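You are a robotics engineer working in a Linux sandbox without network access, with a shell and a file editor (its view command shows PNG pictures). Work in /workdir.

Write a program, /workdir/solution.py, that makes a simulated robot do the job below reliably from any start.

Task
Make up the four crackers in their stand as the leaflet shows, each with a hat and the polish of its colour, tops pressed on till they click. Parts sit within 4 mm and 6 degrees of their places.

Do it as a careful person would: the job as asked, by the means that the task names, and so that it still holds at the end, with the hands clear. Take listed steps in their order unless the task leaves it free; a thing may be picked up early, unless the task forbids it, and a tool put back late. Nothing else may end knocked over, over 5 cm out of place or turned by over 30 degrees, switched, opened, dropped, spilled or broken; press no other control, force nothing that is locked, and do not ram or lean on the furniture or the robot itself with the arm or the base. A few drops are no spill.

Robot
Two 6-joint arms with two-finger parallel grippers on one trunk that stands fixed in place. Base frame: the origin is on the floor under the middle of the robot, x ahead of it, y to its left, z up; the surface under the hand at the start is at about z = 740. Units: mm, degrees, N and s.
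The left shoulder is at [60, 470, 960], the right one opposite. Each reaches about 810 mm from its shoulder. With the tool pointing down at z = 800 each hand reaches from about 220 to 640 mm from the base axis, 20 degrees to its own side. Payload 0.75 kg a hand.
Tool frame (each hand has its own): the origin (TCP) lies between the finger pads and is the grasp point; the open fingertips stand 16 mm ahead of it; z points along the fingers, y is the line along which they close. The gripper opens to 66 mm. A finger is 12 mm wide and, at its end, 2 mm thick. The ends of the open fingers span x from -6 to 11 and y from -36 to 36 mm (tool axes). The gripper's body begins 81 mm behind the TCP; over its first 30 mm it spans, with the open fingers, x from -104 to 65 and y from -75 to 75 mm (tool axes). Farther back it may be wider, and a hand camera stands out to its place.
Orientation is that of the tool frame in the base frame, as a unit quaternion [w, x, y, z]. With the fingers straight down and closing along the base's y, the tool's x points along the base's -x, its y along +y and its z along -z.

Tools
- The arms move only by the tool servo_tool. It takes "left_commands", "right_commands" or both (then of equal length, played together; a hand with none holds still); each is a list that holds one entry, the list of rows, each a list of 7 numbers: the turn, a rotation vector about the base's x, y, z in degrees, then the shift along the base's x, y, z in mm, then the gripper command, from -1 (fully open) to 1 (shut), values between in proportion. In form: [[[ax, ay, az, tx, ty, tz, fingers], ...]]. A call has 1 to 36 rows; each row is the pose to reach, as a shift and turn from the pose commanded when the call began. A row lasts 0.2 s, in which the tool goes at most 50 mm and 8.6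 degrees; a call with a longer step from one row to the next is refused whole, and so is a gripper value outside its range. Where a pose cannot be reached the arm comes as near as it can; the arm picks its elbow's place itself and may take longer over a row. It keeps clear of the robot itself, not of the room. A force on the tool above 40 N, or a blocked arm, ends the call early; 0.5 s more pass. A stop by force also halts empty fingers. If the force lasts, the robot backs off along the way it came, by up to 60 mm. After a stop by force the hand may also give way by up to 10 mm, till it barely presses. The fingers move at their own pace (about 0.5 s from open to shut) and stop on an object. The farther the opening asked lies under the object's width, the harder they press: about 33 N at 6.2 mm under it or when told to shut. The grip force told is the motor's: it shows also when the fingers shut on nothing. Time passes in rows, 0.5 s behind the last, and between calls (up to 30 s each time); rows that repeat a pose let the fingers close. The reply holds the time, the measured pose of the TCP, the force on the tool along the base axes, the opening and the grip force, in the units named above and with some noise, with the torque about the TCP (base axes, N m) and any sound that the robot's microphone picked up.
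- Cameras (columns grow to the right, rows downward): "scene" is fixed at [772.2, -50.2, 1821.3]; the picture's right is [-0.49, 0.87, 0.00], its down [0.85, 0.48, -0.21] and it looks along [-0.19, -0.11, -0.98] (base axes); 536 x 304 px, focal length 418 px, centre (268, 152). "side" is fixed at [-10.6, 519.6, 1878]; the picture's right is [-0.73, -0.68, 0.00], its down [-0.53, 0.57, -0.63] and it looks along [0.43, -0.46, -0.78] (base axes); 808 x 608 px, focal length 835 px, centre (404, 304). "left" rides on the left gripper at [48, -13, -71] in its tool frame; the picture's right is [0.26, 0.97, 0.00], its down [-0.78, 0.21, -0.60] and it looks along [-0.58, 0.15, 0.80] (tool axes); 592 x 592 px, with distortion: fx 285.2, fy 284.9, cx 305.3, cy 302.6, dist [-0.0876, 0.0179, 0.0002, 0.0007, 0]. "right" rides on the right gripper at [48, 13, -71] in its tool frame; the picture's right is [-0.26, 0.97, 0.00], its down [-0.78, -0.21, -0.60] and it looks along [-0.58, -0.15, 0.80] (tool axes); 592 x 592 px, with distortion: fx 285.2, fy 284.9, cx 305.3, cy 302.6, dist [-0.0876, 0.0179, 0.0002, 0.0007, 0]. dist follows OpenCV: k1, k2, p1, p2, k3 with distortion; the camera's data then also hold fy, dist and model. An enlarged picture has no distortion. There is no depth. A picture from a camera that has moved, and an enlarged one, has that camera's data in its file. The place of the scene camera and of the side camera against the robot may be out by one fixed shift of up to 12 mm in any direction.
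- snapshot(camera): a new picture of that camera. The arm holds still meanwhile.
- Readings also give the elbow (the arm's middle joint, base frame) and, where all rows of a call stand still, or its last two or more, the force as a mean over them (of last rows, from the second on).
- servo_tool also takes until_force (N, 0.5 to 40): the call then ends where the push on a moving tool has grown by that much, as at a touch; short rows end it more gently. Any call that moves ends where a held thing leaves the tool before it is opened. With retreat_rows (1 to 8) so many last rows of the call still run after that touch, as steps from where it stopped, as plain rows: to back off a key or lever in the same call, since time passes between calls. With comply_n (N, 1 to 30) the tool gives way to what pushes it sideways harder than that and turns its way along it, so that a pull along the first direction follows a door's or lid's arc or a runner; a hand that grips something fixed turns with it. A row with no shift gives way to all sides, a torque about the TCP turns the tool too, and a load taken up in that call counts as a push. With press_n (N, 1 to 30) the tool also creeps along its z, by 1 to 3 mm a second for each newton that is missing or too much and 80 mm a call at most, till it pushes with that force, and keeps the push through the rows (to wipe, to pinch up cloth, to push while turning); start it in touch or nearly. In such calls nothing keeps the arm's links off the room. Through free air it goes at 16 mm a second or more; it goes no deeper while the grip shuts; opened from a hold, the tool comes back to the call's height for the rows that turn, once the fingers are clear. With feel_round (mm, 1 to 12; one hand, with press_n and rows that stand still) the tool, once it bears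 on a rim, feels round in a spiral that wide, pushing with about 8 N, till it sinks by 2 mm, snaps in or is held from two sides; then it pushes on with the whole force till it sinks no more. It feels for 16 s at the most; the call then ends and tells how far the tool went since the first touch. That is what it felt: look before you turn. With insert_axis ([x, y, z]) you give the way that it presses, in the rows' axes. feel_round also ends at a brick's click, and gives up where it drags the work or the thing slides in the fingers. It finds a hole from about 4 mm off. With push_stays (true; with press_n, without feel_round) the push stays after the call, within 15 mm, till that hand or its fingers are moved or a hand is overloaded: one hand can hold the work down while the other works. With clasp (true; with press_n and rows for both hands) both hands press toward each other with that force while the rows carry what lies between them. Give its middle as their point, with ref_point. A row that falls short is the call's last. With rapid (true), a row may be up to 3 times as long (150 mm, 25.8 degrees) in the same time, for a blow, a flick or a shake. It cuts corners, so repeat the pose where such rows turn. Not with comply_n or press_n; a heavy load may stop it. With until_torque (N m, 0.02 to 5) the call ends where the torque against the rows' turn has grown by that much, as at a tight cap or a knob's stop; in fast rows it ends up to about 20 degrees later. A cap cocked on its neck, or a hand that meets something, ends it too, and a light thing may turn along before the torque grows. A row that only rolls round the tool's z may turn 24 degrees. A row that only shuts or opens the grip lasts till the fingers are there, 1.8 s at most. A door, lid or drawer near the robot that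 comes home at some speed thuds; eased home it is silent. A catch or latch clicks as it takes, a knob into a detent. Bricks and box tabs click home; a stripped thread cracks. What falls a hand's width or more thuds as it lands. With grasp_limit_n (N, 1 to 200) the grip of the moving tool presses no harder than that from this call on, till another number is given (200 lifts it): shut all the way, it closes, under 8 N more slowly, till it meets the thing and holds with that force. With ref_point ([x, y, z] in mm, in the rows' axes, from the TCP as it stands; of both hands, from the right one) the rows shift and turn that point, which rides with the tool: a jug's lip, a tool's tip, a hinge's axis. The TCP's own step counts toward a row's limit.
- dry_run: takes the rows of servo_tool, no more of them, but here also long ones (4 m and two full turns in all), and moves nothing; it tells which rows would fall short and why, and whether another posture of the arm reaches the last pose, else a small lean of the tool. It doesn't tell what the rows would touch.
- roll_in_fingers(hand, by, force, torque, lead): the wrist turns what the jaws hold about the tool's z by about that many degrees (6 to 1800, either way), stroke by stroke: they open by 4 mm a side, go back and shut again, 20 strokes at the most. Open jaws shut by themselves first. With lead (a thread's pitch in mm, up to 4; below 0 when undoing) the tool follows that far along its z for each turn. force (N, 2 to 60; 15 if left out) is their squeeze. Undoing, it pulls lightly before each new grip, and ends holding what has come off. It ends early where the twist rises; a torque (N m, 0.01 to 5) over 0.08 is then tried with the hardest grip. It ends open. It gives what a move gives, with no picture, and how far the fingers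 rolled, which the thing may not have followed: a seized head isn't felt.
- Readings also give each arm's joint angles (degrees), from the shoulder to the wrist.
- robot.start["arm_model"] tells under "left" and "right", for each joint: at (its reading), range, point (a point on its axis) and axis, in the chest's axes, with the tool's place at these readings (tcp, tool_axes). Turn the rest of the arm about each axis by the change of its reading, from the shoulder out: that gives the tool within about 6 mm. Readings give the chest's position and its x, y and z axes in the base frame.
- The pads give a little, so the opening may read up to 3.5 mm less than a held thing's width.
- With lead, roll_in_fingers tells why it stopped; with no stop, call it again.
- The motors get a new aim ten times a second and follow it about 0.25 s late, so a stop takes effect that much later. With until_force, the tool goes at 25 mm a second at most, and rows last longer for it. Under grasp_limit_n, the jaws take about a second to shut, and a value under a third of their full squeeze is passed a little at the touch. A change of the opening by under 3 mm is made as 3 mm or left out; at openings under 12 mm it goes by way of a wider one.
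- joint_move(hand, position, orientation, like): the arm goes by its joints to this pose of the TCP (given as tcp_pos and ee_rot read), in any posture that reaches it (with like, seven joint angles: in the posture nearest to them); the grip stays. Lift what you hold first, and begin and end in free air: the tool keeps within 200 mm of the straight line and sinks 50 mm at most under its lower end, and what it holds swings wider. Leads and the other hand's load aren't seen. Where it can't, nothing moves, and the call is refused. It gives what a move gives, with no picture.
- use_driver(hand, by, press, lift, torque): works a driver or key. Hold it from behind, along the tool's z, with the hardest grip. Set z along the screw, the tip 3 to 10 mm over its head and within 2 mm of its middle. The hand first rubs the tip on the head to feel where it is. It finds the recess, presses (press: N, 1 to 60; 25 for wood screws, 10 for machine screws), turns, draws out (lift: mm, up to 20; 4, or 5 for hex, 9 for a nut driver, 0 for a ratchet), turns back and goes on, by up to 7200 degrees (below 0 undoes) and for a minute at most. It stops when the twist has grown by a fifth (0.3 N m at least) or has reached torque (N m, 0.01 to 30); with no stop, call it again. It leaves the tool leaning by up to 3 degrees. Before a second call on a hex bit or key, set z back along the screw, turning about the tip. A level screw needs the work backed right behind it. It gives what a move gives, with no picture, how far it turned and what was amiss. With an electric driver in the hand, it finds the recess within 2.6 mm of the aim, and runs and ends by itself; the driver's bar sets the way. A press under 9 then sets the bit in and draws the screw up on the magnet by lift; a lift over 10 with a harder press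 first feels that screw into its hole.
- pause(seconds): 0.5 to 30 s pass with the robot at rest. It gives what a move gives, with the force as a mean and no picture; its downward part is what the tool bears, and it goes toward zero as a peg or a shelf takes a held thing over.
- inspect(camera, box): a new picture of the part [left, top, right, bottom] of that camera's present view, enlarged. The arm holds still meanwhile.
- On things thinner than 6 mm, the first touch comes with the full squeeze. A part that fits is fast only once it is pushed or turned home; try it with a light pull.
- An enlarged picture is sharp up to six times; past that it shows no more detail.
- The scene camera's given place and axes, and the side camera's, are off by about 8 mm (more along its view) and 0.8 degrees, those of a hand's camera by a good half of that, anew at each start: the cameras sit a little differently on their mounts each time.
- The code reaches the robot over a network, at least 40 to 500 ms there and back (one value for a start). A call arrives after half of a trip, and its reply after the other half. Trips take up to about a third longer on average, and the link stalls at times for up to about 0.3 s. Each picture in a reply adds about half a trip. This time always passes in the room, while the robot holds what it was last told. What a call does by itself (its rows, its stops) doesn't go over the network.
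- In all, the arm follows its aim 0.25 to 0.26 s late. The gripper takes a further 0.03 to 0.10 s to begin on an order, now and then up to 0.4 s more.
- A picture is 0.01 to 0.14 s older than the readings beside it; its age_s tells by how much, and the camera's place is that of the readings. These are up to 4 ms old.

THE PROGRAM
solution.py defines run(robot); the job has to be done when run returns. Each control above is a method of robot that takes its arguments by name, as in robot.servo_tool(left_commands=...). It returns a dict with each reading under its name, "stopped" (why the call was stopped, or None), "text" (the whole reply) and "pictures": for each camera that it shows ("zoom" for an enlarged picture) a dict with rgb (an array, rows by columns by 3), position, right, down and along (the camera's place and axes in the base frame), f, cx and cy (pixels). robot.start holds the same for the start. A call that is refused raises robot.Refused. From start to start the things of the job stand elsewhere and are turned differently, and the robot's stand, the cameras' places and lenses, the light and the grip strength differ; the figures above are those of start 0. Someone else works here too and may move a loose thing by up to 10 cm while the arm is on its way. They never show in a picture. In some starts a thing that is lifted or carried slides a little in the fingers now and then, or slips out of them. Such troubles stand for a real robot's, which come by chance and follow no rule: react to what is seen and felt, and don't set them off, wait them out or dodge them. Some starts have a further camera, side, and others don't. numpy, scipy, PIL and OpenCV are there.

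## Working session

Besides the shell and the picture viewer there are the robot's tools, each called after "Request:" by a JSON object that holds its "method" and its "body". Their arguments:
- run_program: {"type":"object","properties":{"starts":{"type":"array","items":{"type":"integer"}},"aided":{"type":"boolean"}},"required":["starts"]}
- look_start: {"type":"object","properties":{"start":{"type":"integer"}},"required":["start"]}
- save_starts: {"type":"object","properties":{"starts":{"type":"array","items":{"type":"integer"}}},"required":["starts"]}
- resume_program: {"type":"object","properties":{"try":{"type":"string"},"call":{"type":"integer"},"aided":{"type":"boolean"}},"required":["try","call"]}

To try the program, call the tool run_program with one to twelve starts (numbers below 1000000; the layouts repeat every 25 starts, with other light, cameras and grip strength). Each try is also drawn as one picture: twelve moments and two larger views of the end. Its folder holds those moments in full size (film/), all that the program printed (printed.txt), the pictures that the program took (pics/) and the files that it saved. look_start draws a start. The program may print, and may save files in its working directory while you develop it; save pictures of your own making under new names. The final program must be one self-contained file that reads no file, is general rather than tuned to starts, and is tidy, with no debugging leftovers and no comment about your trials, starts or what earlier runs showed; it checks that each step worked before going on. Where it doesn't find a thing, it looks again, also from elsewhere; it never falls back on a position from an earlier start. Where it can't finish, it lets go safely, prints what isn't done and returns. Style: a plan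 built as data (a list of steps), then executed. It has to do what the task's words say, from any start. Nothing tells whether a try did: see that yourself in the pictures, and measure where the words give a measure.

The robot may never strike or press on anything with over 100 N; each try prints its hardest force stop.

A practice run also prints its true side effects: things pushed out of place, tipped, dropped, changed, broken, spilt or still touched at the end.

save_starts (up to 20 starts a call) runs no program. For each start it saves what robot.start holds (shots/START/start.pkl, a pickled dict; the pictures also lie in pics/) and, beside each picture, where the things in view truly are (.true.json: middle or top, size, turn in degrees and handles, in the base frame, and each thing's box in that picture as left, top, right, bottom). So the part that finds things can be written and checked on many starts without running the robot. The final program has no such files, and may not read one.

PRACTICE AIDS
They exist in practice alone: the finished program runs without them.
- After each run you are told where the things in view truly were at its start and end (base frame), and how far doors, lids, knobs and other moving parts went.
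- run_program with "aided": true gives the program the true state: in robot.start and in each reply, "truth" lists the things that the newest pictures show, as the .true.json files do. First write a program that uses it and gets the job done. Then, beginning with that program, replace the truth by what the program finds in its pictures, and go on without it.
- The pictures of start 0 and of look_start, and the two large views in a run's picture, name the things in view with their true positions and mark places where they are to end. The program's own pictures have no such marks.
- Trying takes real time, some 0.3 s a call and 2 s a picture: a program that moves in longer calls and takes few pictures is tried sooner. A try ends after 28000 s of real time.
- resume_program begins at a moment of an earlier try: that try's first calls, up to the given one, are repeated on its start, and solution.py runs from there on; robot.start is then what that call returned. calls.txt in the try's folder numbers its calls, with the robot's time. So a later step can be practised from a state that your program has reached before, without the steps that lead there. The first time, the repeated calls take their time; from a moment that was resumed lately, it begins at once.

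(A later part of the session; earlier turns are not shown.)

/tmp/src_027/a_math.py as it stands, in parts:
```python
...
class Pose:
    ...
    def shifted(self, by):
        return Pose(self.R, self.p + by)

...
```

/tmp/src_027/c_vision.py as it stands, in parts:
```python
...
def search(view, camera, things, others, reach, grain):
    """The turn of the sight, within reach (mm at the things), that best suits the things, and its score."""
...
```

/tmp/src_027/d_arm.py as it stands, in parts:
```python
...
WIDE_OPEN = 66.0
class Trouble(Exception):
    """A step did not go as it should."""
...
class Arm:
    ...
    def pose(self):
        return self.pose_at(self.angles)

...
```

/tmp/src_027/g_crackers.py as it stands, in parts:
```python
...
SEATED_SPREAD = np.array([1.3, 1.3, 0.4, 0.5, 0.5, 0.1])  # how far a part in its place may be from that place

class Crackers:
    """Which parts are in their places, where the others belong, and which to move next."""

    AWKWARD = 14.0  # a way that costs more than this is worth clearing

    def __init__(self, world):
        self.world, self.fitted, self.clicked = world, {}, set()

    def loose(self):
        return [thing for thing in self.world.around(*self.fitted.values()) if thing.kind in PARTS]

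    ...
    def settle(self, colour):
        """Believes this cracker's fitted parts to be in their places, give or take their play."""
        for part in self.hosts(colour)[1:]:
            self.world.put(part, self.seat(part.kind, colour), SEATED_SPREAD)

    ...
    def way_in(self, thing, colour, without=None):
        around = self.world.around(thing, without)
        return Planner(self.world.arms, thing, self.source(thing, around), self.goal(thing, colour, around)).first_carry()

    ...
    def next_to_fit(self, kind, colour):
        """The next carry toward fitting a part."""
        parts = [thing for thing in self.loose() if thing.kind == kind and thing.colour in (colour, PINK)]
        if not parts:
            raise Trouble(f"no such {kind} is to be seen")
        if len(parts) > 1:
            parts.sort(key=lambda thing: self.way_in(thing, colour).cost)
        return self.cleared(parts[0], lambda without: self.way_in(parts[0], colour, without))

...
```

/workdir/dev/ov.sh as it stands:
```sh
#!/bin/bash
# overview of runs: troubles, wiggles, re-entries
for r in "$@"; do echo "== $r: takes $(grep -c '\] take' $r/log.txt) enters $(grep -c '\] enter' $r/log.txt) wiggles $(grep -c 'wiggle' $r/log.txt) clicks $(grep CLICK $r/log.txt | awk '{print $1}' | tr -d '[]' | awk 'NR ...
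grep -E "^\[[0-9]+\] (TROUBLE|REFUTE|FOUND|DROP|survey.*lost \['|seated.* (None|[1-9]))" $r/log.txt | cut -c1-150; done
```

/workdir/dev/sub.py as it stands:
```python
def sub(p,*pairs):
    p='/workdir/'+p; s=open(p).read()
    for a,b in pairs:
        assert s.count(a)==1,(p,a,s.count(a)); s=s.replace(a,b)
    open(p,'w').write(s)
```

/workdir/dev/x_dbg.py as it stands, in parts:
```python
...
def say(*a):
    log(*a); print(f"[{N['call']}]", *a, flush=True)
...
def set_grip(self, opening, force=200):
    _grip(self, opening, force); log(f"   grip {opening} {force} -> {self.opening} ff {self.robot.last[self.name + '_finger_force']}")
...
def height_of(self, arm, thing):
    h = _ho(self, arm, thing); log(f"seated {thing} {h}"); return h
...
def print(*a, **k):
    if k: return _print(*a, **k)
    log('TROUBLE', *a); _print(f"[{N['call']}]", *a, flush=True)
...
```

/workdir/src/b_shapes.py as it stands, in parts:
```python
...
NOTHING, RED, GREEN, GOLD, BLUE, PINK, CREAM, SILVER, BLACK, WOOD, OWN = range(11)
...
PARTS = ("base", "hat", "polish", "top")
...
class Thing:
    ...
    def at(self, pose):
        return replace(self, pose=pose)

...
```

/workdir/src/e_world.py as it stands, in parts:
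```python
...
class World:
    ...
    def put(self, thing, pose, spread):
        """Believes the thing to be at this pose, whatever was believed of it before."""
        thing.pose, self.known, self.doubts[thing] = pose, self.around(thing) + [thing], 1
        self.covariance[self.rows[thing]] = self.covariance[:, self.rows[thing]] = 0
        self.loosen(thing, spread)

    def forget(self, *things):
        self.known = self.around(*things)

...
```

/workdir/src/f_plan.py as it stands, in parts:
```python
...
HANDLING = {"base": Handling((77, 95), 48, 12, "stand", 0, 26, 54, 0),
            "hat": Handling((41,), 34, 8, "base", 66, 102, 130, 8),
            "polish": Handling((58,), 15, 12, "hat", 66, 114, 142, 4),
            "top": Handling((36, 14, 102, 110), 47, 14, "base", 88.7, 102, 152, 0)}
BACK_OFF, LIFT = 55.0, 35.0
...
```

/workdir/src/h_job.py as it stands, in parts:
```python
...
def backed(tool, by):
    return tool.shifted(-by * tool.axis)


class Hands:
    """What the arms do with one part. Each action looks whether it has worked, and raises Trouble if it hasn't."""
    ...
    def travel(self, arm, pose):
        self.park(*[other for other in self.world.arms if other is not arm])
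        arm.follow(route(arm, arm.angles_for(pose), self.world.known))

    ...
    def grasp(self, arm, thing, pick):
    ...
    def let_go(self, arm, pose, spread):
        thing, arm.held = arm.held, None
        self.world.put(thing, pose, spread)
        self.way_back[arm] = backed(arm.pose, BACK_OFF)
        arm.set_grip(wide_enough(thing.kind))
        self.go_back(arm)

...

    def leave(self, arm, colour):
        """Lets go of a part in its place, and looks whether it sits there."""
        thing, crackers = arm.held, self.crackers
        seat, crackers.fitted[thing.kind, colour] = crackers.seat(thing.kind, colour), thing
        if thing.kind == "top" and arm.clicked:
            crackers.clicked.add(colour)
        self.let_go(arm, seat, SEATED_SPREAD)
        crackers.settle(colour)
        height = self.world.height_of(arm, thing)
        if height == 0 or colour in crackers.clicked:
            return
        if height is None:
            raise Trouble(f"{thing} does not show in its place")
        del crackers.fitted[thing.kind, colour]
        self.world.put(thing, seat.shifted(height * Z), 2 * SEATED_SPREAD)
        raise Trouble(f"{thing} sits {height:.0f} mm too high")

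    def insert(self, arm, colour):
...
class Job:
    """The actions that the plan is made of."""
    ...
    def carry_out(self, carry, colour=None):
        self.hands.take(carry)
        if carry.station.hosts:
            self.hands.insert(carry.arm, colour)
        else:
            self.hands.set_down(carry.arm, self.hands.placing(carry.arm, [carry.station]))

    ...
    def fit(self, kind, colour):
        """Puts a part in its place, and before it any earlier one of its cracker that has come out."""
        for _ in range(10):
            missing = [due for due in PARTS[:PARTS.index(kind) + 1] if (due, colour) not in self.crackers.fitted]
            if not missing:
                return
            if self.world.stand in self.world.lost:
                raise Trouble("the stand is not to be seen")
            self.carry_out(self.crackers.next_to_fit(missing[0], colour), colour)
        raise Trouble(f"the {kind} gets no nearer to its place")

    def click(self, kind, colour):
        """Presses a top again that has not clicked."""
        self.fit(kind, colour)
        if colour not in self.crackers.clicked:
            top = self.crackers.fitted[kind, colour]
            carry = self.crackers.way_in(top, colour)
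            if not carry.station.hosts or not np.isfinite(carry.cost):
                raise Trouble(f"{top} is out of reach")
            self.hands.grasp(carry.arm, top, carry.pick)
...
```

```bash
cd /workdir; grep -E "^\[(25[0-9]|26[0-2])\]" runs/028_start116/log.txt | cut -c1-210; grep -E "^\[(39[5-9]|40[0-6])\]" runs/028_start115/log.txt | cut -c1-210
```

```text
[250]    move r by [-0.1  0.   2.1] miss [-2.1  0.3 -0.8] F [6.7 1.8 0.9] op 32.7
[251]    grip 52 200 -> 51.8 ff 0.1
[252]    move r by [ -2.6 -16.   52.2] miss [-0.1 -1.6 -1.4] F [-1.4 -0.2 -3.2] op 51.8
[253]    look r 0.3s jump [-0.  -0.   0.4] h:81 | h moved [-1.2  1.   0.4] at [ 579.5 -282.1  813.9] ax [-0.1  0.1]
[253] seated the hat 0
[253] take red polish [357.3 -80.  773.2] right tilt 40 bite 58 cost 0.2 to [573.8 -43.  817.8] t=612
[253]    route r 0.1s [ 71.  16. 103. -54.  51. 105.] [ 71.  28. 103. -54.  51. 105.]
[255]    look r 0.2s jump [-0.2 -0.2 -0.7] rep:70 | rep moved [ 0.3 -0.2 -0.6] at [356.8 -80.7 739.9] ax [-0.   0.1]
[256]    move r by [ 17.4  -1.2 -21.2] miss [0.3 0.1 0.1] F [-2.9 -3.5  1.2] op 32.7
[257]    look r 0.3s jump [-0.   0.   0.5] rep:69 | rep moved [ 0.5 -0.1  0.5] at [356.9 -80.8 739.8] ax [-0.  0.]
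[258]    move r by [ 17.9  -0.3 -22.2] miss [2.  0.7 0.4] F [-2.3 -3.   2. ] op 32.7
[259]    look r 0.3s jump [ 0.1 -0.   0.5] rep:55 | rep moved [ 0.6 -0.   0.3] at [356.9 -80.8 739.6] ax [-0.  0.]
[260]    grip 0 12 -> 13.5 ff 10.0
[261]    !! servo_tool stopped in row 6 (right hand): the held thing left the tool; the commanded pose is now the measured one {'stopped in row 6 (right hand)': 'the held thing left the tool; the commanded pose
[261] TROUBLE fit the polish of the red cracker: the right arm was stopped: stopped in row 6 (right hand): the held thing left the tool; the commanded pose is now the measured one
[261] recover  t=627
[395]    look r 0.2s jump [-0.3  0.5  0.1] blp:67 h:74 | h moved [-0.6 -0.1  0.2] at [ 572.2 -264.1  813.6] ax [-0.4  0.1] | grasp d [ 0.   0.1  0.1 -0.1  0.1  0.1] end [ 573.9 -264.7  876.7]
[395]    off polish along 1.4 across 1.1 over mouth 15.0 tilt 0.5
[396]    step [ 0.    0.    0.    0.27 -0.2   0.  ] by [ 0.2  1.5 -0.2] miss [ 0.7 -0.5 -0.5] dq miss [-0.07  0.04  0.03 -0.02 -0.15 -0.09] F [ 1.  -0.5 -0.3]
[397]    step [0.   0.   0.   0.17 0.1  0.  ] by [-0.8  0.4 -0.2] miss [ 0.7 -0.4  0.3] dq miss [-0.   -0.02  0.03 -0.16 -0.11 -0.  ] F [ 1.2  1.4 -0.4]
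[398]    step [0.   0.   0.   0.16 0.09 0.  ] by [-0.7  0.5 -0.2] miss [ 0.6 -0.5  0.1] dq miss [-0.    0.    0.01 -0.16 -0.08 -0.  ] F [1.2 1.8 0.6]
[399]    step [0.   0.   0.   0.17 0.07 0.  ] by [-0.6  0.5 -0.2] miss [ 0.6 -0.5  0.2] dq miss [ 0.    0.    0.   -0.17 -0.07  0.  ] F [2.4 0.  1. ]
[400]    step [0.   2.18 0.   0.   0.   0.  ] by [ -3.3  -1.6 -21.3] miss [0.5 0.6 1.8] dq miss [-0.01 -0.33  0.26  0.09 -0.3   0.  ] F [1.2 1.  2.2]
[401]    look r 0.2s jump [-0.1  0.6 -0.4] blp:60 | grasp d [-0.8 -0.3  0.2  0.4 -0.9 -0.1] end [ 572.1 -264.9  856.2]
[401]    off polish along 0.8 across -0.5 over mouth -5.5 tilt 1.3
[402]    move r by [ -1.   -0.4 -41.5] miss [-0.5 -2.5 -1. ] F [1.1 1.  1.4] op 13.5
[403]    look r 1.7s jump [-0.2  0.5 -0.3] blp:100 | grasp d [0. 0. 0. 0. 0. 0.] end [ 571.5 -266.6  813.3]
[403]    off polish along 1.7 across -1.8 over mouth -48.6 tilt 0.4
[404]    grip 33 200 -> 33.4 ff 0.1
[405]    move r by [-10.   12.   53.7] miss [-0.5 -0.7 -3.2] F [-0.4  0.9 -2. ] op 33.4
[406]    look r 0.4s jump [-0.2  0.4  0.3] blp:22 | blp moved [-0.2 -0.2  0.4] at [ 572.1 -264.2  813.6] ax [-0.3 -0. ]
[406] seated blue polish None
[406] TROUBLE fit the polish of the blue cracker: blue polish does not show in its place
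[406] recover  t=892
```

Request:
{"method": "run_program", "body": {"starts": [120,121,122,124,129,132]}}

```text
start 120: the program ran to its end; ended at 1230 s after 552 calls; force stops 0; side effects: none; picture: runs/029_start120/film.png
truly, at the start (base frame, mm): cracker stand middle [551.0, 78.0, 757.0], turned -86.0 degrees; red cracker base middle [325.0, 32.0, 791.0], turned 89.0 degrees; rolled paper hat middle [449.0, -6.0, 764.0], turned -83.0 degrees; red nail polish middle [451.0, 130.0, 773.0], turned 167.0 degrees; green cracker base middle [487.0, 295.0, 791.0], turned 102.0 degrees; rolled paper hat middle [684.0, 122.0, 764.0], turned 81.0 degrees; green nail polish middle [330.0, 96.0, 773.0], turned -90.0 degrees; gold cracker base middle [612.0, -170.0, 791.0], turned 3.0 degrees; rolled paper hat middle [453.0, -305.0, 764.0], turned -107.0 degrees; gold nail polish middle [441.0, -238.0, 773.0], turned 111.0 degrees; blue cracker base middle [424.0, 423.0, 791.0], turned -49.0 degrees; rolled paper hat middle [498.0, -143.0, 764.0], turned -169.0 degrees; blue nail polish middle [433.0, -156.0, 773.0], turned 46.0 degrees; red cracker top middle [256.0, 186.0, 764.0], turned 116.0 degrees; green cracker top middle [646.0, -252.0, 764.0], turned -9.0 degrees; gold cracker top middle [673.0, 334.0, 764.0], turned -69.0 degrees
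truly, at the end (base frame, mm): cracker stand middle [551.0, 78.0, 757.0], turned -86.0 degrees; red cracker base middle [549.0, 198.0, 799.0], turned -164.0 degrees; rolled paper hat middle [567.0, -41.0, 838.0], turned -44.0 degrees; red nail polish middle [547.0, 198.0, 847.0], turned 80.0 degrees; green cracker base middle [555.0, 118.0, 799.0], turned 42.0 degrees; rolled paper hat middle [561.0, 41.0, 838.0], turned 26.0 degrees; green nail polish middle [553.0, 118.0, 847.0], turned -176.0 degrees; gold cracker base middle [561.0, 40.0, 799.0], turned -48.0 degrees; rolled paper hat middle [553.0, 119.0, 838.0], turned -150.0 degrees; gold nail polish middle [563.0, 41.0, 847.0], turned 74.0 degrees; blue cracker base middle [566.0, -41.0, 799.0], turned -123.0 degrees; rolled paper hat middle [548.0, 197.0, 838.0], turned 102.0 degrees; blue nail polish middle [566.0, -42.0, 847.0], turned 56.0 degrees; red cracker top middle [549.0, 198.0, 895.0], turned 53.0 degrees; green cracker top middle [555.0, 118.0, 895.0], turned -179.0 degrees; gold cracker top middle [561.0, 40.0, 895.0], turned 164.0 degrees
[31] free: the hat is not where it was
[384] fit the polish of the red cracker: red polish does not show in its place

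start 121: the program ran to its end; ended at 1120 s after 519 calls; force stops 0; side effects: none; picture: runs/029_start121/film.png
truly, at the start (base frame, mm): cracker stand middle [564.0, -188.0, 757.0], turned -88.0 degrees; red cracker base middle [272.0, -147.0, 791.0], turned -115.0 degrees; rolled paper hat middle [438.0, 111.0, 764.0], turned -81.0 degrees; red nail polish middle [461.0, -24.0, 773.0], turned -25.0 degrees; green cracker base middle [459.0, -150.0, 791.0], turned -148.0 degrees; rolled paper hat middle [343.0, -153.0, 764.0], turned -85.0 degrees; green nail polish middle [577.0, 40.0, 773.0], turned -142.0 degrees; gold cracker base middle [372.0, -233.0, 791.0], turned -135.0 degrees; rolled paper hat middle [306.0, -402.0, 764.0], turned -150.0 degrees; gold nail polish middle [401.0, -37.0, 773.0], turned 63.0 degrees; blue cracker base middle [668.0, -18.0, 791.0], turned -159.0 degrees; rolled paper hat middle [682.0, -272.0, 764.0], turned 106.0 degrees; blue nail polish middle [676.0, -220.0, 773.0], turned -66.0 degrees; red cracker top middle [692.0, 262.0, 764.0], turned 28.0 degrees; green cracker top middle [451.0, -350.0, 764.0], turned -68.0 degrees; gold cracker top middle [395.0, 46.0, 764.0], turned 172.0 degrees
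truly, at the end (base frame, mm): cracker stand middle [563.0, -189.0, 757.0], turned -88.0 degrees; red cracker base middle [567.0, -69.0, 799.0], turned 164.0 degrees; rolled paper hat middle [572.0, -309.0, 838.0], turned -114.0 degrees; red nail polish middle [565.0, -71.0, 847.0], turned 0.0 degrees; green cracker base middle [569.0, -149.0, 799.0], turned -123.0 degrees; rolled paper hat middle [567.0, -70.0, 838.0], turned -66.0 degrees; green nail polish middle [569.0, -151.0, 847.0], turned 172.0 degrees; gold cracker base middle [572.0, -228.0, 799.0], turned 171.0 degrees; rolled paper hat middle [571.0, -229.0, 838.0], turned -89.0 degrees; gold nail polish middle [570.0, -230.0, 847.0], turned 33.0 degrees; blue cracker base middle [573.0, -309.0, 799.0], turned -129.0 degrees; rolled paper hat middle [569.0, -150.0, 838.0], turned 172.0 degrees; blue nail polish middle [572.0, -308.0, 847.0], turned -130.0 degrees; red cracker top middle [567.0, -69.0, 895.0], turned 141.0 degrees; green cracker top middle [569.0, -149.0, 895.0], turned -113.0 degrees; gold cracker top middle [572.0, -228.0, 895.0], turned -169.0 degrees
[201] fit the hat of the green cracker: the hat is not where it was

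start 122: the program ran to its end; ended at 827 s after 474 calls; force stops 0; side effects: none; picture: runs/029_start122/film.png
truly, at the start (base frame, mm): cracker stand middle [608.0, -87.0, 757.0], turned -65.0 degrees; red cracker base middle [476.0, -324.0, 791.0], turned 150.0 degrees; rolled paper hat middle [533.0, 128.0, 764.0], turned -141.0 degrees; red nail polish middle [416.0, 254.0, 773.0], turned -42.0 degrees; green cracker base middle [292.0, 120.0, 791.0], turned 115.0 degrees; rolled paper hat middle [432.0, 96.0, 764.0], turned -152.0 degrees; green nail polish middle [546.0, -344.0, 773.0], turned 53.0 degrees; gold cracker base middle [637.0, -519.0, 791.0], turned 119.0 degrees; rolled paper hat middle [582.0, -441.0, 764.0], turned -129.0 degrees; gold nail polish middle [606.0, -288.0, 773.0], turned 156.0 degrees; blue cracker base middle [675.0, 158.0, 791.0], turned -125.0 degrees; rolled paper hat middle [352.0, -355.0, 764.0], turned -174.0 degrees; blue nail polish middle [345.0, -24.0, 773.0], turned -46.0 degrees; red cracker top middle [641.0, 290.0, 764.0], turned 99.0 degrees; green cracker top middle [363.0, -478.0, 764.0], turned -15.0 degrees; gold cracker top middle [532.0, 299.0, 764.0], turned 136.0 degrees
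truly, at the end (base frame, mm): cracker stand middle [608.0, -87.0, 757.0], turned -65.0 degrees; red cracker base middle [565.0, 25.0, 799.0], turned 111.0 degrees; rolled paper hat middle [565.0, 27.0, 838.0], turned -179.0 degrees; red nail polish middle [565.0, 27.0, 847.0], turned -79.0 degrees; green cracker base middle [597.0, -48.0, 799.0], turned 67.0 degrees; rolled paper hat middle [596.0, -49.0, 838.0], turned -156.0 degrees; green nail polish middle [595.0, -50.0, 847.0], turned 24.0 degrees; gold cracker base middle [631.0, -121.0, 799.0], turned 151.0 degrees; rolled paper hat middle [630.0, -122.0, 838.0], turned -164.0 degrees; gold nail polish middle [630.0, -122.0, 847.0], turned 110.0 degrees; blue cracker base middle [664.0, -194.0, 799.0], turned -83.0 degrees; rolled paper hat middle [663.0, -193.0, 838.0], turned 128.0 degrees; blue nail polish middle [662.0, -194.0, 847.0], turned -51.0 degrees; red cracker top middle [565.0, 25.0, 895.0], turned 91.0 degrees; green cracker top middle [597.0, -48.0, 895.0], turned -171.0 degrees; gold cracker top middle [631.0, -121.0, 895.0], turned -39.0 degrees

start 124: the program ran to its end; ended at 1003 s after 531 calls; force stops 0; side effects: none; picture: runs/029_start124/film.png
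truly, at the start (base frame, mm): cracker stand middle [630.0, 53.0, 757.0], turned 97.0 degrees; red cracker base middle [510.0, -29.0, 791.0], turned 163.0 degrees; rolled paper hat middle [472.0, 174.0, 764.0], turned -47.0 degrees; red nail polish middle [613.0, 383.0, 773.0], turned 20.0 degrees; green cracker base middle [752.0, 368.0, 791.0], turned -41.0 degrees; rolled paper hat middle [546.0, 260.0, 764.0], turned -51.0 degrees; green nail polish middle [530.0, 170.0, 773.0], turned 158.0 degrees; gold cracker base middle [580.0, -209.0, 791.0], turned 69.0 degrees; rolled paper hat middle [467.0, -284.0, 764.0], turned -146.0 degrees; gold nail polish middle [345.0, -262.0, 773.0], turned -92.0 degrees; blue cracker base middle [411.0, 63.0, 791.0], turned 165.0 degrees; rolled paper hat middle [433.0, -121.0, 764.0], turned 41.0 degrees; blue nail polish middle [326.0, 139.0, 773.0], turned 116.0 degrees; red cracker top middle [528.0, 510.0, 764.0], turned 78.0 degrees; green cracker top middle [570.0, -397.0, 764.0], turned -86.0 degrees; gold cracker top middle [315.0, 340.0, 764.0], turned 63.0 degrees
truly, at the end (base frame, mm): cracker stand middle [630.0, 53.0, 757.0], turned 97.0 degrees; red cracker base middle [638.0, -67.0, 799.0], turned -168.0 degrees; rolled paper hat middle [607.0, 170.0, 838.0], turned -116.0 degrees; red nail polish middle [638.0, -68.0, 847.0], turned -69.0 degrees; green cracker base middle [628.0, 11.0, 799.0], turned -121.0 degrees; rolled paper hat middle [616.0, 92.0, 838.0], turned -128.0 degrees; green nail polish middle [626.0, 12.0, 847.0], turned 98.0 degrees; gold cracker base middle [617.0, 91.0, 799.0], turned 29.0 degrees; rolled paper hat middle [638.0, -68.0, 838.0], turned 172.0 degrees; gold nail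 polish middle [615.0, 92.0, 847.0], turned -145.0 degrees; blue cracker base middle [608.0, 170.0, 799.0], turned 95.0 degrees; rolled paper hat middle [626.0, 12.0, 838.0], turned 53.0 degrees; blue nail polish middle [606.0, 169.0, 847.0], turned 51.0 degrees; red cracker top middle [638.0, -67.0, 895.0], turned -49.0 degrees; green cracker top middle [628.0, 11.0, 895.0], turned -166.0 degrees; gold cracker top middle [617.0, 91.0, 895.0], turned 114.0 degrees

start 129: the program ran to its end; ended at 923 s after 525 calls; force stops 0; side effects: none; picture: runs/029_start129/film.png
truly, at the start (base frame, mm): cracker stand middle [599.0, -62.0, 757.0], turned -122.0 degrees; red cracker base middle [462.0, -466.0, 791.0], turned 90.0 degrees; rolled paper hat middle [278.0, -32.0, 764.0], turned -140.0 degrees; red nail polish middle [318.0, -90.0, 773.0], turned -124.0 degrees; green cracker base middle [512.0, 232.0, 791.0], turned -78.0 degrees; rolled paper hat middle [342.0, -40.0, 764.0], turned 82.0 degrees; green nail polish middle [290.0, -277.0, 773.0], turned 85.0 degrees; gold cracker base middle [553.0, -273.0, 791.0], turned -177.0 degrees; rolled paper hat middle [429.0, -392.0, 764.0], turned -41.0 degrees; gold nail polish middle [375.0, -91.0, 773.0], turned 67.0 degrees; blue cracker base middle [384.0, 216.0, 791.0], turned -167.0 degrees; rolled paper hat middle [564.0, -355.0, 764.0], turned -106.0 degrees; blue nail polish middle [522.0, 164.0, 773.0], turned 124.0 degrees; red cracker top middle [619.0, 300.0, 764.0], turned -120.0 degrees; green cracker top middle [351.0, -167.0, 764.0], turned 157.0 degrees; gold cracker top middle [475.0, 329.0, 764.0], turned -14.0 degrees
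truly, at the end (base frame, mm): cracker stand middle [598.0, -62.0, 757.0], turned -122.0 degrees; red cracker base middle [670.0, 36.0, 799.0], turned 13.0 degrees; rolled paper hat middle [541.0, -168.0, 838.0], turned 114.0 degrees; red nail polish middle [671.0, 34.0, 847.0], turned -81.0 degrees; green cracker base middle [627.0, -31.0, 799.0], turned 15.0 degrees; rolled paper hat middle [670.0, 35.0, 838.0], turned -160.0 degrees; green nail polish middle [627.0, -29.0, 847.0], turned -24.0 degrees; gold cracker base middle [584.0, -101.0, 799.0], turned 128.0 degrees; rolled paper hat middle [583.0, -101.0, 838.0], turned -94.0 degrees; gold nail polish middle [582.0, -102.0, 847.0], turned 86.0 degrees; blue cracker base middle [541.0, -167.0, 799.0], turned 115.0 degrees; rolled paper hat middle [627.0, -30.0, 838.0], turned -124.0 degrees; blue nail polish middle [540.0, -168.0, 847.0], turned 96.0 degrees; red cracker top middle [670.0, 36.0, 895.0], turned 121.0 degrees; green cracker top middle [627.0, -31.0, 895.0], turned -180.0 degrees; gold cracker top middle [584.0, -101.0, 895.0], turned 149.0 degrees
[204] fit the hat of the gold cracker: the hat is not where it was

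start 132: the program ran to its end; ended at 970 s after 543 calls; force stops 0; side effects: none; picture: runs/029_start132/film.png
truly, at the start (base frame, mm): cracker stand middle [598.0, -176.0, 757.0], turned -64.0 degrees; red cracker base middle [297.0, -482.0, 791.0], turned -90.0 degrees; rolled paper hat middle [471.0, 129.0, 764.0], turned -158.0 degrees; red nail polish middle [369.0, -357.0, 773.0], turned -107.0 degrees; green cracker base middle [387.0, 50.0, 791.0], turned -137.0 degrees; rolled paper hat middle [569.0, 69.0, 764.0], turned 121.0 degrees; green nail polish middle [395.0, -183.0, 773.0], turned -7.0 degrees; gold cracker base middle [309.0, -133.0, 791.0], turned -127.0 degrees; rolled paper hat middle [645.0, -402.0, 764.0], turned 0.0 degrees; gold nail polish middle [342.0, -60.0, 773.0], turned -79.0 degrees; blue cracker base middle [625.0, 233.0, 791.0], turned 80.0 degrees; rolled paper hat middle [418.0, -255.0, 764.0], turned 141.0 degrees; blue nail polish middle [468.0, -393.0, 773.0], turned 106.0 degrees; red cracker top middle [684.0, 109.0, 764.0], turned 46.0 degrees; green cracker top middle [562.0, -602.0, 764.0], turned -42.0 degrees; gold cracker top middle [522.0, 283.0, 764.0], turned 58.0 degrees
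truly, at the end (base frame, mm): cracker stand middle [598.0, -176.0, 757.0], turned -64.0 degrees; red cracker base middle [553.0, -65.0, 799.0], turned -154.0 degrees; red nail polish middle [552.0, -65.0, 847.0], turned -171.0 degrees; green cracker base middle [588.0, -137.0, 799.0], turned -94.0 degrees; rolled paper hat middle [623.0, -210.0, 838.0], turned 101.0 degrees; green nail polish middle [587.0, -138.0, 847.0], turned -72.0 degrees; gold cracker base middle [622.0, -210.0, 799.0], turned -93.0 degrees; rolled paper hat middle [553.0, -65.0, 838.0], turned -29.0 degrees; gold nail polish middle [621.0, -210.0, 847.0], turned -86.0 degrees; blue cracker base middle [657.0, -282.0, 799.0], turned 14.0 degrees; rolled paper hat middle [656.0, -282.0, 838.0], turned 76.0 degrees; blue nail polish middle [656.0, -283.0, 847.0], turned 42.0 degrees; red cracker top middle [553.0, -65.0, 895.0], turned 163.0 degrees; green cracker top middle [588.0, -137.0, 895.0], turned -135.0 degrees; gold cracker top middle [622.0, -210.0, 895.0], turned -91.0 degrees; blue cracker top middle [657.0, -282.0, 895.0], turned -143.0 degrees
[331] fit the polish of the gold cracker: the right arm was stopped: stopped in row 6 (right hand): the held thing left the tool; the commanded pose is now the measured one
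```

```bash
cd /workdir; dev/ov.sh runs/029* | cut -c1-120; grep -E "^\[(19[5-9]|20[0-1])\]" runs/029_start121/log.txt | cut -c1-200; grep -h "seated" runs/02[89]*/log.txt -B1 | grep look | grep -oE " [a-z]{1,3}:[0-9]+ " | sed 's/^ \(..\)\?\([bhpt]\):/\2 /' | sort -k1,1 -k2,2n | awk '{a[$1]=a[$1]" "$2}END{for(k in a)print k,a[k]}'
```

```text
== runs/029_start120: takes 20 enters 16 wiggles 2 clicks 4 [552] END t=1527
[31] REFUTE the hat [681.5 120.5 764. ] tilt 0
[31] TROUBLE free: the hat is not where it was
[46] FOUND scene 0s the hat [623.9  59.1 764. ] tilt 0;
[384] seated red polish None
[384] TROUBLE fit the polish of the red cracker: red polish does not show in its place
== runs/029_start121: takes 20 enters 16 wiggles 4 clicks 4 [519] END t=1523
[201] REFUTE the hat [305.5 -43.4 764. ] tilt 0
[201] TROUBLE fit the hat of the green cracker: the hat is not where it was
[216] FOUND scene 1s the hat [ 284.3 -121.6  764. ] tilt 0;
== runs/029_start122: takes 18 enters 16 wiggles 6 clicks 4 [474] END t=1243
== runs/029_start124: takes 21 enters 16 wiggles 7 clicks 4 [531] END t=1386
== runs/029_start129: takes 19 enters 16 wiggles 6 clicks 4 [525] END t=1281
[204] REFUTE the hat [278.3 -29.  764.2] tilt 0
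[204] TROUBLE fit the hat of the gold cracker: the hat is not where it was
[219] FOUND scene 1s the hat [368.9 -26.7 764. ] tilt 0;
== runs/029_start132: takes 21 enters 16 wiggles 3 clicks 4 [543] END t=1338
[331] TROUBLE fit the polish of the gold cracker: the right arm was stopped: stopped in row 6 (right hand): the held thi
[346] FOUND scene 10s gold polish [341.2 -56.5 771.8] tilt 2;
[195]    move r by [ -0.2   0.3 -19. ] miss [ 0.3 -1.4 -0.2] F [3.6 3.  0.8] op 31.2
[196]    look r 0.3s jump [-0.5  0.3  0.1] h:64 | grasp d [ 0.8 -0.4 -1.8  0.5  1.7 -0.2] end [565.7 -73.5 823.8]
[196]    off hat along -1.7 across -1.6 over mouth -25.8 tilt 1.9
[197]    grip 52 200 -> 52.2 ff 0.0
[198]    move r by [-25.4 -11.8  47.5] miss [ 0.1 -0.1 -1. ] F [ 5.3  4.2 -0.5] op 52.2
[199]    look r 0.3s jump [-0.4  0.1  0.2] h:85 | h moved [-0.6 -0.9  0.4] at [566.6 -71.2 813.8] ax [-0. -0.]
[199] seated the hat 0
[199] take the hat [305.6 -43.3 764. ] right tilt 15 bite 41 cost 0.0 to [ 568.2 -150.5  821.3] t=624
[199]    route r 0.2s [ 54.  19.  89.  13.  54. -72.] [ 54.  31.  89.  13.  54. -72.]
[201]    look r 0.2s jump [-0.5  1.2 -0.1] h:0 | h moved [ 1.6  0.2 -0.4] at [305.5 -43.3 740. ] ax [ 0. -0.]
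[201] REFUTE the hat [305.5 -43.4 764. ] tilt 0
[201] TROUBLE fit the hat of the green cracker: the hat is not where it was
[201] recover  t=632
h  69 74 76 77 77 77 77 78 79 79 80 81 81 81 82 82 82 82 83 83 84 84 85 85 85 85 85 85 85 85 86 86 86 86 86 86 86 88 88 88 89 90 90 90 91 91 92 92
b  65 65 66 68 68 71 72 73 73 73 73 74 74 75 75 75 76 76 76 78 78 78 78 79 79 79 79 79 79 79 79 79 80 80 80 81 81 82 83 83 83 83 84 84 85 86 88 90
p  6 22 29 32 35 36 36 36 37 39 39 39 40 41 42 42 42 43 44 44 44 45 46 49 49 49 52 52 53 53 54 55 55 56 57 57 59 59 60 63 63 64 65 66 66 69 76 79
t  60 60 62 63 63 64 64 64 65 66 66 67 68 68 68 69 69 70 70 70 71 71 71 71 71 72 72 74 75 75 75 76 76 77 77 77 78 78 78 80 80 80 81 82 85 85 85 85
```

View /workdir/runs/029_start120/film.png

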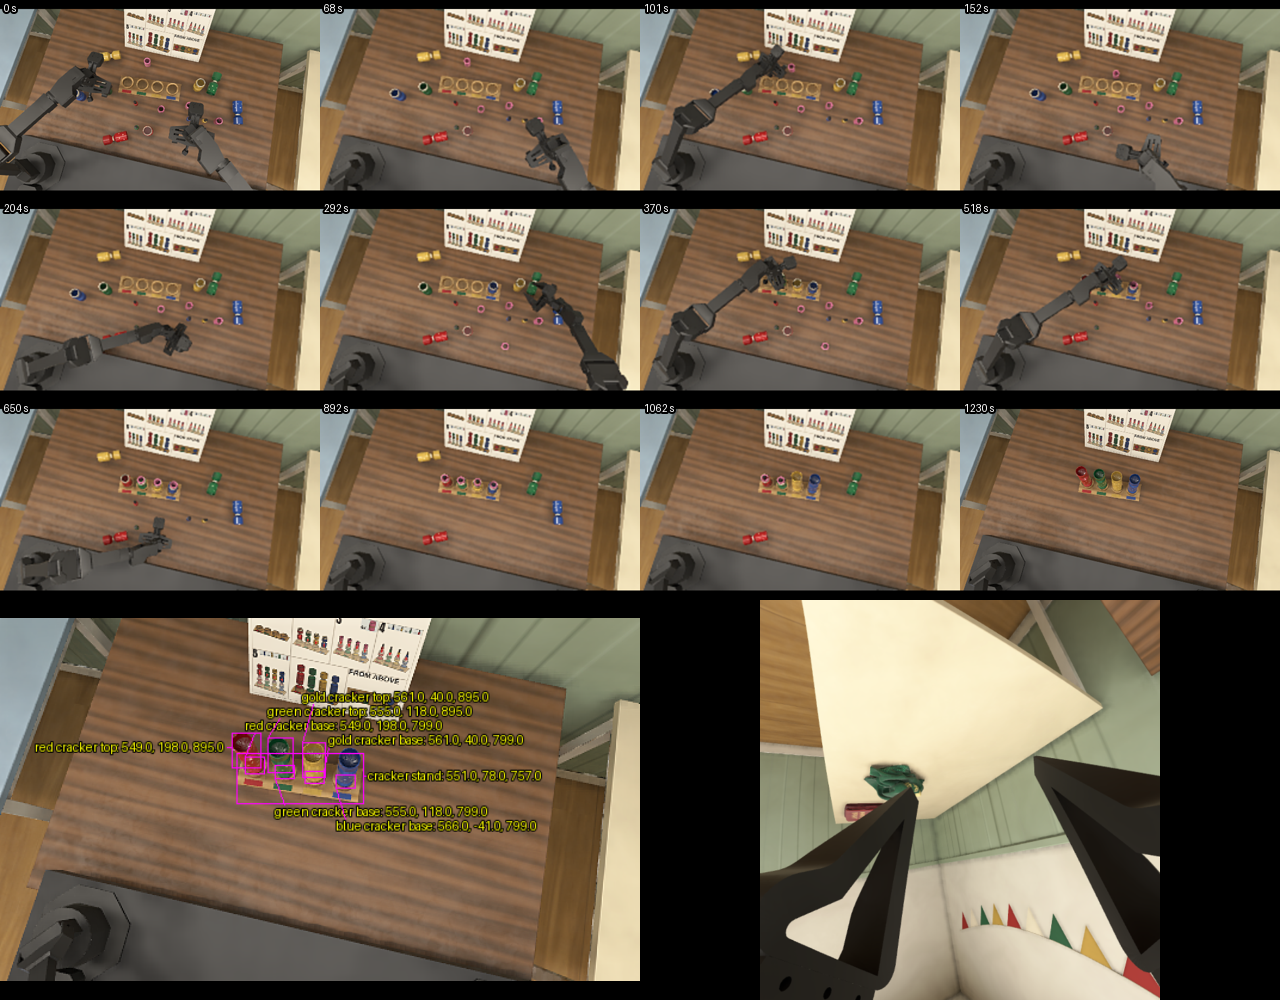

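```bash
cd /workdir; for r in runs/02[3-9]*; do grep -H -B3 -E "TROUBLE.*(left the tool|slipped out)" $r/log.txt | grep -v '!!' | cut -c1-170 | sed 's/runs\///; s/.log.txt//' ; done | head -50; echo; echo "slides:"; grep -h "grasp d" runs/02[89]*/log.txt | python -c "
import sys,re,numpy as np
for l in sys.stdin:
    v=np.array(re.search(r'grasp d \[(.*?)\]',l).group(1).split(),float)
    if np.linalg.norm(v[:3])>7 or np.linalg.norm(v[3:])>10: print(l[:8],re.search(r'\] (\w+:\d+)',l).group(1),v)
" | head -30
```

```text
024_start0-[442]    look r 0.1s jump [1.2 1.5 1.4] grt:52 | grt moved [-2.4 -0.3 -0.3] at [ 443.1 -131.9  763.9] ax [-29.3 -49.3]
024_start0-[443]    grip 0 14 -> 45.0 ff 12.0
024_start0:[444] TROUBLE fit the top of the green cracker: the right arm was stopped: stopped in row 6 (right hand): the held thing left the tool; the comman
026_start108-[463] set_down [320.  45. 740.] [ 0. -0.  1.] t=1017
026_start108-[463]    route l 0.4s [-39.  41.  39.  32.  68.  15.] [-33.  30.  78. -77.  95. 129.] [-33.  52.  78. -77.  95. 129.]
026_start108:[464] TROUBLE fit the top of the gold cracker: the left arm was stopped: stopped in row 34 (left hand): the held thing left the tool; the comman
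028_start115-[305]    look r 0.3s jump [-0.3  0.1  0.1] gop:73 | gop moved [-0.2 -0.2  0.2] at [ 476.5 -177.3  740.2] ax [0. 0.]
028_start115-[306]    grip 0 12 -> 13.5 ff 9.8
028_start115:[307] TROUBLE fit the polish of the gold cracker: the right arm was stopped: stopped in row 6 (right hand): the held thing left the tool; the co
028_start116-[259]    look r 0.3s jump [ 0.1 -0.   0.5] rep:55 | rep moved [ 0.6 -0.   0.3] at [356.9 -80.8 739.6] ax [-0.  0.]
028_start116-[260]    grip 0 12 -> 13.5 ff 10.0
028_start116:[261] TROUBLE fit the polish of the red cracker: the right arm was stopped: stopped in row 6 (right hand): the held thing left the tool; the com
029_start132-[329]    look r 0.3s jump [-0.1  0.1  0.2] gop:71 | gop moved [ 0.4 -0.1 -0.1] at [338.  -60.9 740.3] ax [ 0.1 -0. ]
029_start132-[330]    grip 0 12 -> 13.7 ff 9.7
029_start132:[331] TROUBLE fit the polish of the gold cracker: the right arm was stopped: stopped in row 6 (right hand): the held thing left the tool; the co

slides:
[136]    gob:29 [ 8.5  0.1 -9.8 -0.1 11.7  0.1]
[377]    blp:75 [ 2.7  0.1  7.5 -0.1  0.6  0. ]
[211]    h:69 [ 7.1 -0.3 -4.8  0.4 11.5 -0.2]
[424]    blt:80 [ 0.7  0.  -4.   0.1 10.4 -0.2]
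[166]    h:60 [ 1.6 -0.2 -8.3  0.1 11.6 -0.1]
[163]    h:56 [ 3.2  0.4 -7.9 -0.2 12.7  0.4]
```

```bash
cd /workdir; cp -r src /tmp/src_029; cat > /tmp/e.py <<'EOF'
from sub import sub
sub('src/h_job.py',
('''    def leave(self, arm, colour):
        """Lets go of a part in its place, and looks whether it sits there."""
        thing, crackers = arm.held, self.crackers
        seat, crackers.fitted[thing.kind, colour] = crackers.seat(thing.kind, colour), thing
        if thing.kind == "top" and arm.clicked:
            crackers.clicked.add(colour)
        self.let_go(arm, seat, SEATED_SPREAD)
        crackers.settle(colour)
        height = self.world.height_of(arm, thing)
        if height == 0 or colour in crackers.clicked:
            return
        if height is None:
            raise Trouble(f"{thing} does not show in its place")
        del crackers.fitted[thing.kind, colour]
        self.world.put(thing, seat.shifted(height * Z), 2 * SEATED_SPREAD)
        raise Trouble(f"{thing} sits {height:.0f} mm too high")
''','''    def check_height(self, arm, thing, colour):
        """Looks how far a fitted part is above its seat, or gives None. One that is too high counts as loose again."""
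        self.crackers.settle(colour)
        height = self.world.height_of(arm, thing)
        if height:
            del self.crackers.fitted[thing.kind, colour]
            self.world.put(thing, thing.pose.shifted(height * Z), 2 * SEATED_SPREAD)
        return height

    def leave(self, arm, colour):
        """Lets go of a part in its place. A click tells that it sits there, else a look has to."""
        thing, crackers = arm.held, self.crackers
        crackers.fitted[thing.kind, colour] = thing
        if thing.kind == "top" and arm.clicked:
            crackers.clicked.add(colour)
        self.let_go(arm, crackers.seat(thing.kind, colour), SEATED_SPREAD)
        height = 0 if colour in crackers.clicked else self.check_height(arm, thing, colour)
        if height != 0:
            raise Trouble(f"{thing} sits {height:.0f} mm too high" if height else f"{thing} does not show in its place")

    def look_into(self, thing, colour):
        """Looks whether a lost part has fallen into its place."""
        how, crackers = HANDLING[thing.kind], self.crackers
        carry = crackers.way_in(thing.at(crackers.seat(thing.kind, colour)), colour)
        carry.arm.grip = WIDE_OPEN
        self.travel(carry.arm, backed(carry.pick, BACK_OFF).shifted((how.mouth - how.seat) * Z))
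        crackers.fitted[thing.kind, colour] = thing
        if self.check_height(carry.arm, thing, colour) is None:
            del crackers.fitted[thing.kind, colour]
            self.world.forget(thing)
'''),
('''        for _ in range(10):
            missing = [due for due in PARTS[:PARTS.index(kind) + 1] if (due, colour) not in self.crackers.fitted]
            if not missing:
                return
            if self.world.stand in self.world.lost:
                raise Trouble("the stand is not to be seen")
            self.carry_out(self.crackers.next_to_fit(missing[0], colour), colour)
        raise Trouble(f"the {kind} gets no nearer to its place")
''','''        if self.world.stand in self.world.lost:
            raise Trouble("the stand is not to be seen")
        for due in PARTS[:PARTS.index(kind) + 1]:
            lost = suiting(self.world.lost, due, colour)
            if lost and (due, colour) not in self.crackers.fitted:
                self.hands.look_into(lost[0], colour)
            for carries in itertools.count():
                if (due, colour) in self.crackers.fitted:
                    break
                if carries > 9:
                    raise Trouble(f"the {due} gets no nearer to its place")
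                self.carry_out(self.crackers.next_to_fit(due, colour), colour)
'''))
sub('src/g_crackers.py',
('''

class Crackers:''','''

def suiting(things, kind, colour):
    """The things that would do as this part of this cracker."""
    return [thing for thing in things if thing.kind == kind and thing.colour in (colour, PINK)]


class Crackers:'''),
("[thing for thing in self.loose() if thing.kind == kind and thing.colour in (colour, PINK)]","suiting(self.loose(), kind, colour)"))
EOF
PYTHONPATH=dev python /tmp/e.py
cat > dev/x_drop2.py <<'EOF'

# ---- forced drops over the host, to test the recovery
DROPS = {'base': (2, 4), 'hat': (2, 4), 'polish': (2, 4), 'top': (2,)}; COUNT = dict.fromkeys(DROPS, 0)
_ws2 = Hands.watch_seat
def watch_seat(self, arm, colour, *things):
    seat = _ws2(self, arm, colour, *things); kind = arm.held.kind
    if arm.pose(arm.grasp.p)[2] - seat[2] > HANDLING[kind].hover - HANDLING[kind].seat - 8:
        COUNT[kind] += 1
        if COUNT[kind] in DROPS[kind]:
            say('DROP', arm.held, arm.pose(arm.grasp.p) - seat)
            arm.set_grip(60); arm.set_grip(0, 12); raise Trouble('dropped on purpose')
    return seat
Hands.watch_seat = watch_seat
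Job.TRIES = 4
EOF
dev/build.sh dev/x_dbg.py dev/x_drop2.py; cp -r /tmp/src_029 dev/src_029
```

```text
(no output)
```

Request:
{"method": "run_program", "body": {"starts": [112,118]}}

```text
start 112: the program ran to its end; ended at 1417 s after 771 calls; force stops 0; side effects: none; picture: runs/030_start112/film.png
truly, at the start (base frame, mm): cracker stand middle [554.0, -74.0, 757.0], turned -85.0 degrees; red cracker base middle [372.0, -449.0, 791.0], turned -14.0 degrees; rolled paper hat middle [310.0, 150.0, 764.0], turned -15.0 degrees; red nail polish middle [582.0, 276.0, 773.0], turned 140.0 degrees; green cracker base middle [722.0, 223.0, 791.0], turned -97.0 degrees; rolled paper hat middle [430.0, -42.0, 764.0], turned 53.0 degrees; green nail polish middle [584.0, -278.0, 773.0], turned 146.0 degrees; gold cracker base middle [684.0, -248.0, 791.0], turned -70.0 degrees; rolled paper hat middle [364.0, 64.0, 764.0], turned 89.0 degrees; gold nail polish middle [438.0, -187.0, 773.0], turned 93.0 degrees; blue cracker base middle [589.0, 144.0, 791.0], turned -129.0 degrees; rolled paper hat middle [744.0, -322.0, 764.0], turned -55.0 degrees; blue nail polish middle [446.0, 107.0, 773.0], turned -86.0 degrees; red cracker top middle [286.0, 242.0, 764.0], turned -24.0 degrees; green cracker top middle [489.0, -384.0, 764.0], turned -51.0 degrees; gold cracker top middle [472.0, 305.0, 764.0], turned 71.0 degrees
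truly, at the end (base frame, mm): cracker stand middle [554.0, -74.0, 757.0], turned -85.0 degrees; red cracker base middle [551.0, 46.0, 799.0], turned -100.0 degrees; rolled paper hat middle [564.0, -113.0, 838.0], turned -76.0 degrees; red nail polish middle [550.0, 47.0, 847.0], turned 92.0 degrees; green cracker base middle [558.0, -33.0, 799.0], turned -81.0 degrees; rolled paper hat middle [558.0, -33.0, 838.0], turned 91.0 degrees; green nail polish middle [557.0, -33.0, 847.0], turned 129.0 degrees; gold cracker base middle [565.0, -113.0, 799.0], turned -45.0 degrees; rolled paper hat middle [551.0, 47.0, 838.0], turned 46.0 degrees; gold nail polish middle [563.0, -113.0, 847.0], turned 9.0 degrees; blue cracker base middle [571.0, -193.0, 799.0], turned -96.0 degrees; rolled paper hat middle [571.0, -193.0, 838.0], turned -134.0 degrees; blue nail polish middle [572.0, -193.0, 847.0], turned -158.0 degrees; red cracker top middle [551.0, 46.0, 895.0], turned -120.0 degrees; green cracker top middle [558.0, -33.0, 895.0], turned 178.0 degrees; gold cracker top middle [565.0, -113.0, 895.0], turned 159.0 degrees
[70] DROP red base [ 0.4  1.3 50.6]
[72] fit the base of the red cracker: dropped on purpose
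[168] DROP blue base [ 1.2  2.4 57.2]
[170] fit the base of the blue cracker: dropped on purpose
[239] DROP the hat [-0.6 -0.7 64.6]
[241] fit the hat of the red cracker: dropped on purpose
[311] DROP the hat [ 1.4  0.1 61.4]
[313] fit the hat of the blue cracker: dropped on purpose
[383] DROP red polish [-1.2 -0.6 73.1]
[385] fit the polish of the red cracker: dropped on purpose
[452] fit the polish of the blue cracker: the right arm was stopped: stopped in row 6 (right hand): the held thing left the tool; the commanded pose is now the measured one
[496] DROP blue polish [ 0.9  2.5 76.3]
[498] fit the polish of the blue cracker: dropped on purpose
[572] DROP red top [-0.5  3.1 61.4]
[574] fit the top of the red cracker: dropped on purpose
[580] fit the top of the red cracker: the left arm was stopped: stopped in row 7 (left hand): the held thing left the tool; the commanded pose is now the measured one
[691] fit the top of the blue cracker: blue top lies so in the fingers that it cannot be put there

start 118: the program ran to its end; ended at 1361 s after 789 calls; force stops 2, the hardest at 45 N; side effects: none; picture: runs/030_start118/film.png
truly, at the start (base frame, mm): cracker stand middle [561.0, -144.0, 757.0], turned -90.0 degrees; red cracker base middle [338.0, -529.0, 791.0], turned -127.0 degrees; rolled paper hat middle [400.0, -116.0, 764.0], turned -60.0 degrees; red nail polish middle [334.0, -300.0, 773.0], turned 28.0 degrees; green cracker base middle [285.0, -156.0, 791.0], turned 136.0 degrees; rolled paper hat middle [464.0, 40.0, 764.0], turned -75.0 degrees; green nail polish middle [475.0, -221.0, 773.0], turned 97.0 degrees; gold cracker base middle [377.0, -397.0, 791.0], turned 175.0 degrees; rolled paper hat middle [621.0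, -534.0, 764.0], turned 110.0 degrees; gold nail polish middle [700.0, -301.0, 773.0], turned 157.0 degrees; blue cracker base middle [514.0, 258.0, 791.0], turned 117.0 degrees; rolled paper hat middle [688.0, -378.0, 764.0], turned 18.0 degrees; blue nail polish middle [661.0, -126.0, 773.0], turned -29.0 degrees; red cracker top middle [683.0, 140.0, 764.0], turned -158.0 degrees; green cracker top middle [522.0, -405.0, 764.0], turned 102.0 degrees; gold cracker top middle [375.0, 132.0, 764.0], turned -158.0 degrees
truly, at the end (base frame, mm): cracker stand middle [564.0, -158.0, 757.0], turned -90.0 degrees; red cracker base middle [571.0, -38.0, 799.0], turned -162.0 degrees; rolled paper hat middle [571.0, -279.0, 838.0], turned -158.0 degrees; red nail polish middle [569.0, -37.0, 847.0], turned 125.0 degrees; green cracker base middle [571.0, -119.0, 799.0], turned 45.0 degrees; rolled paper hat middle [570.0, -38.0, 838.0], turned -63.0 degrees; green nail polish middle [571.0, -117.0, 847.0], turned 3.0 degrees; gold cracker base middle [571.0, -198.0, 799.0], turned 133.0 degrees; rolled paper hat middle [570.0, -198.0, 838.0], turned 87.0 degrees; gold nail polish middle [571.0, -197.0, 847.0], turned 109.0 degrees; blue cracker base middle [572.0, -279.0, 799.0], turned 27.0 degrees; rolled paper hat middle [571.0, -118.0, 838.0], turned -6.0 degrees; blue nail polish middle [571.0, -278.0, 847.0], turned -25.0 degrees; red cracker top middle [571.0, -38.0, 895.0], turned 36.0 degrees; green cracker top middle [571.0, -119.0, 895.0], turned 164.0 degrees; gold cracker top middle [571.0, -198.0, 895.0], turned 159.0 degrees
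[77] DROP green base [ 0.7 -0.8 55.3]
[79] fit the base of the green cracker: dropped on purpose
[167] DROP blue base [ 0.8  0.4 56.1]
[169] fit the base of the blue cracker: dropped on purpose
[240] DROP the hat [ 0.7 -1.7 64.8]
[242] fit the hat of the green cracker: dropped on purpose
[279] fit the hat of the gold cracker: the hat is not where it was
[345] DROP the hat [-0.4  0.3 63.3]
[347] fit the hat of the blue cracker: dropped on purpose
[414] DROP green polish [-0.5 -2.  75. ]
[416] fit the polish of the green cracker: dropped on purpose
[483] DROP blue polish [-2.8  0.  74.5]
[485] fit the polish of the blue cracker: dropped on purpose
[578] DROP green top [-0.7  0.7 63.7]
[580] fit the top of the green cracker: dropped on purpose
[596] fit the top of the green cracker: the right arm was stopped: stopped in row 36 (right hand): the held thing left the tool; the commanded pose is now the measured one
[617] fit the top of the green cracker: the right arm was stopped: stopped in row 8 (right hand): the force on the tool passed its limit at 41 N (the readings are from after the stop); the commanded pose is now the measured one
[639] fit the top of the green cracker: the right arm was stopped: stopped in row 8 (right hand): the force on the tool passed its limit at 45 N (the readings are from after the stop); the commanded pose is now the measured one
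```

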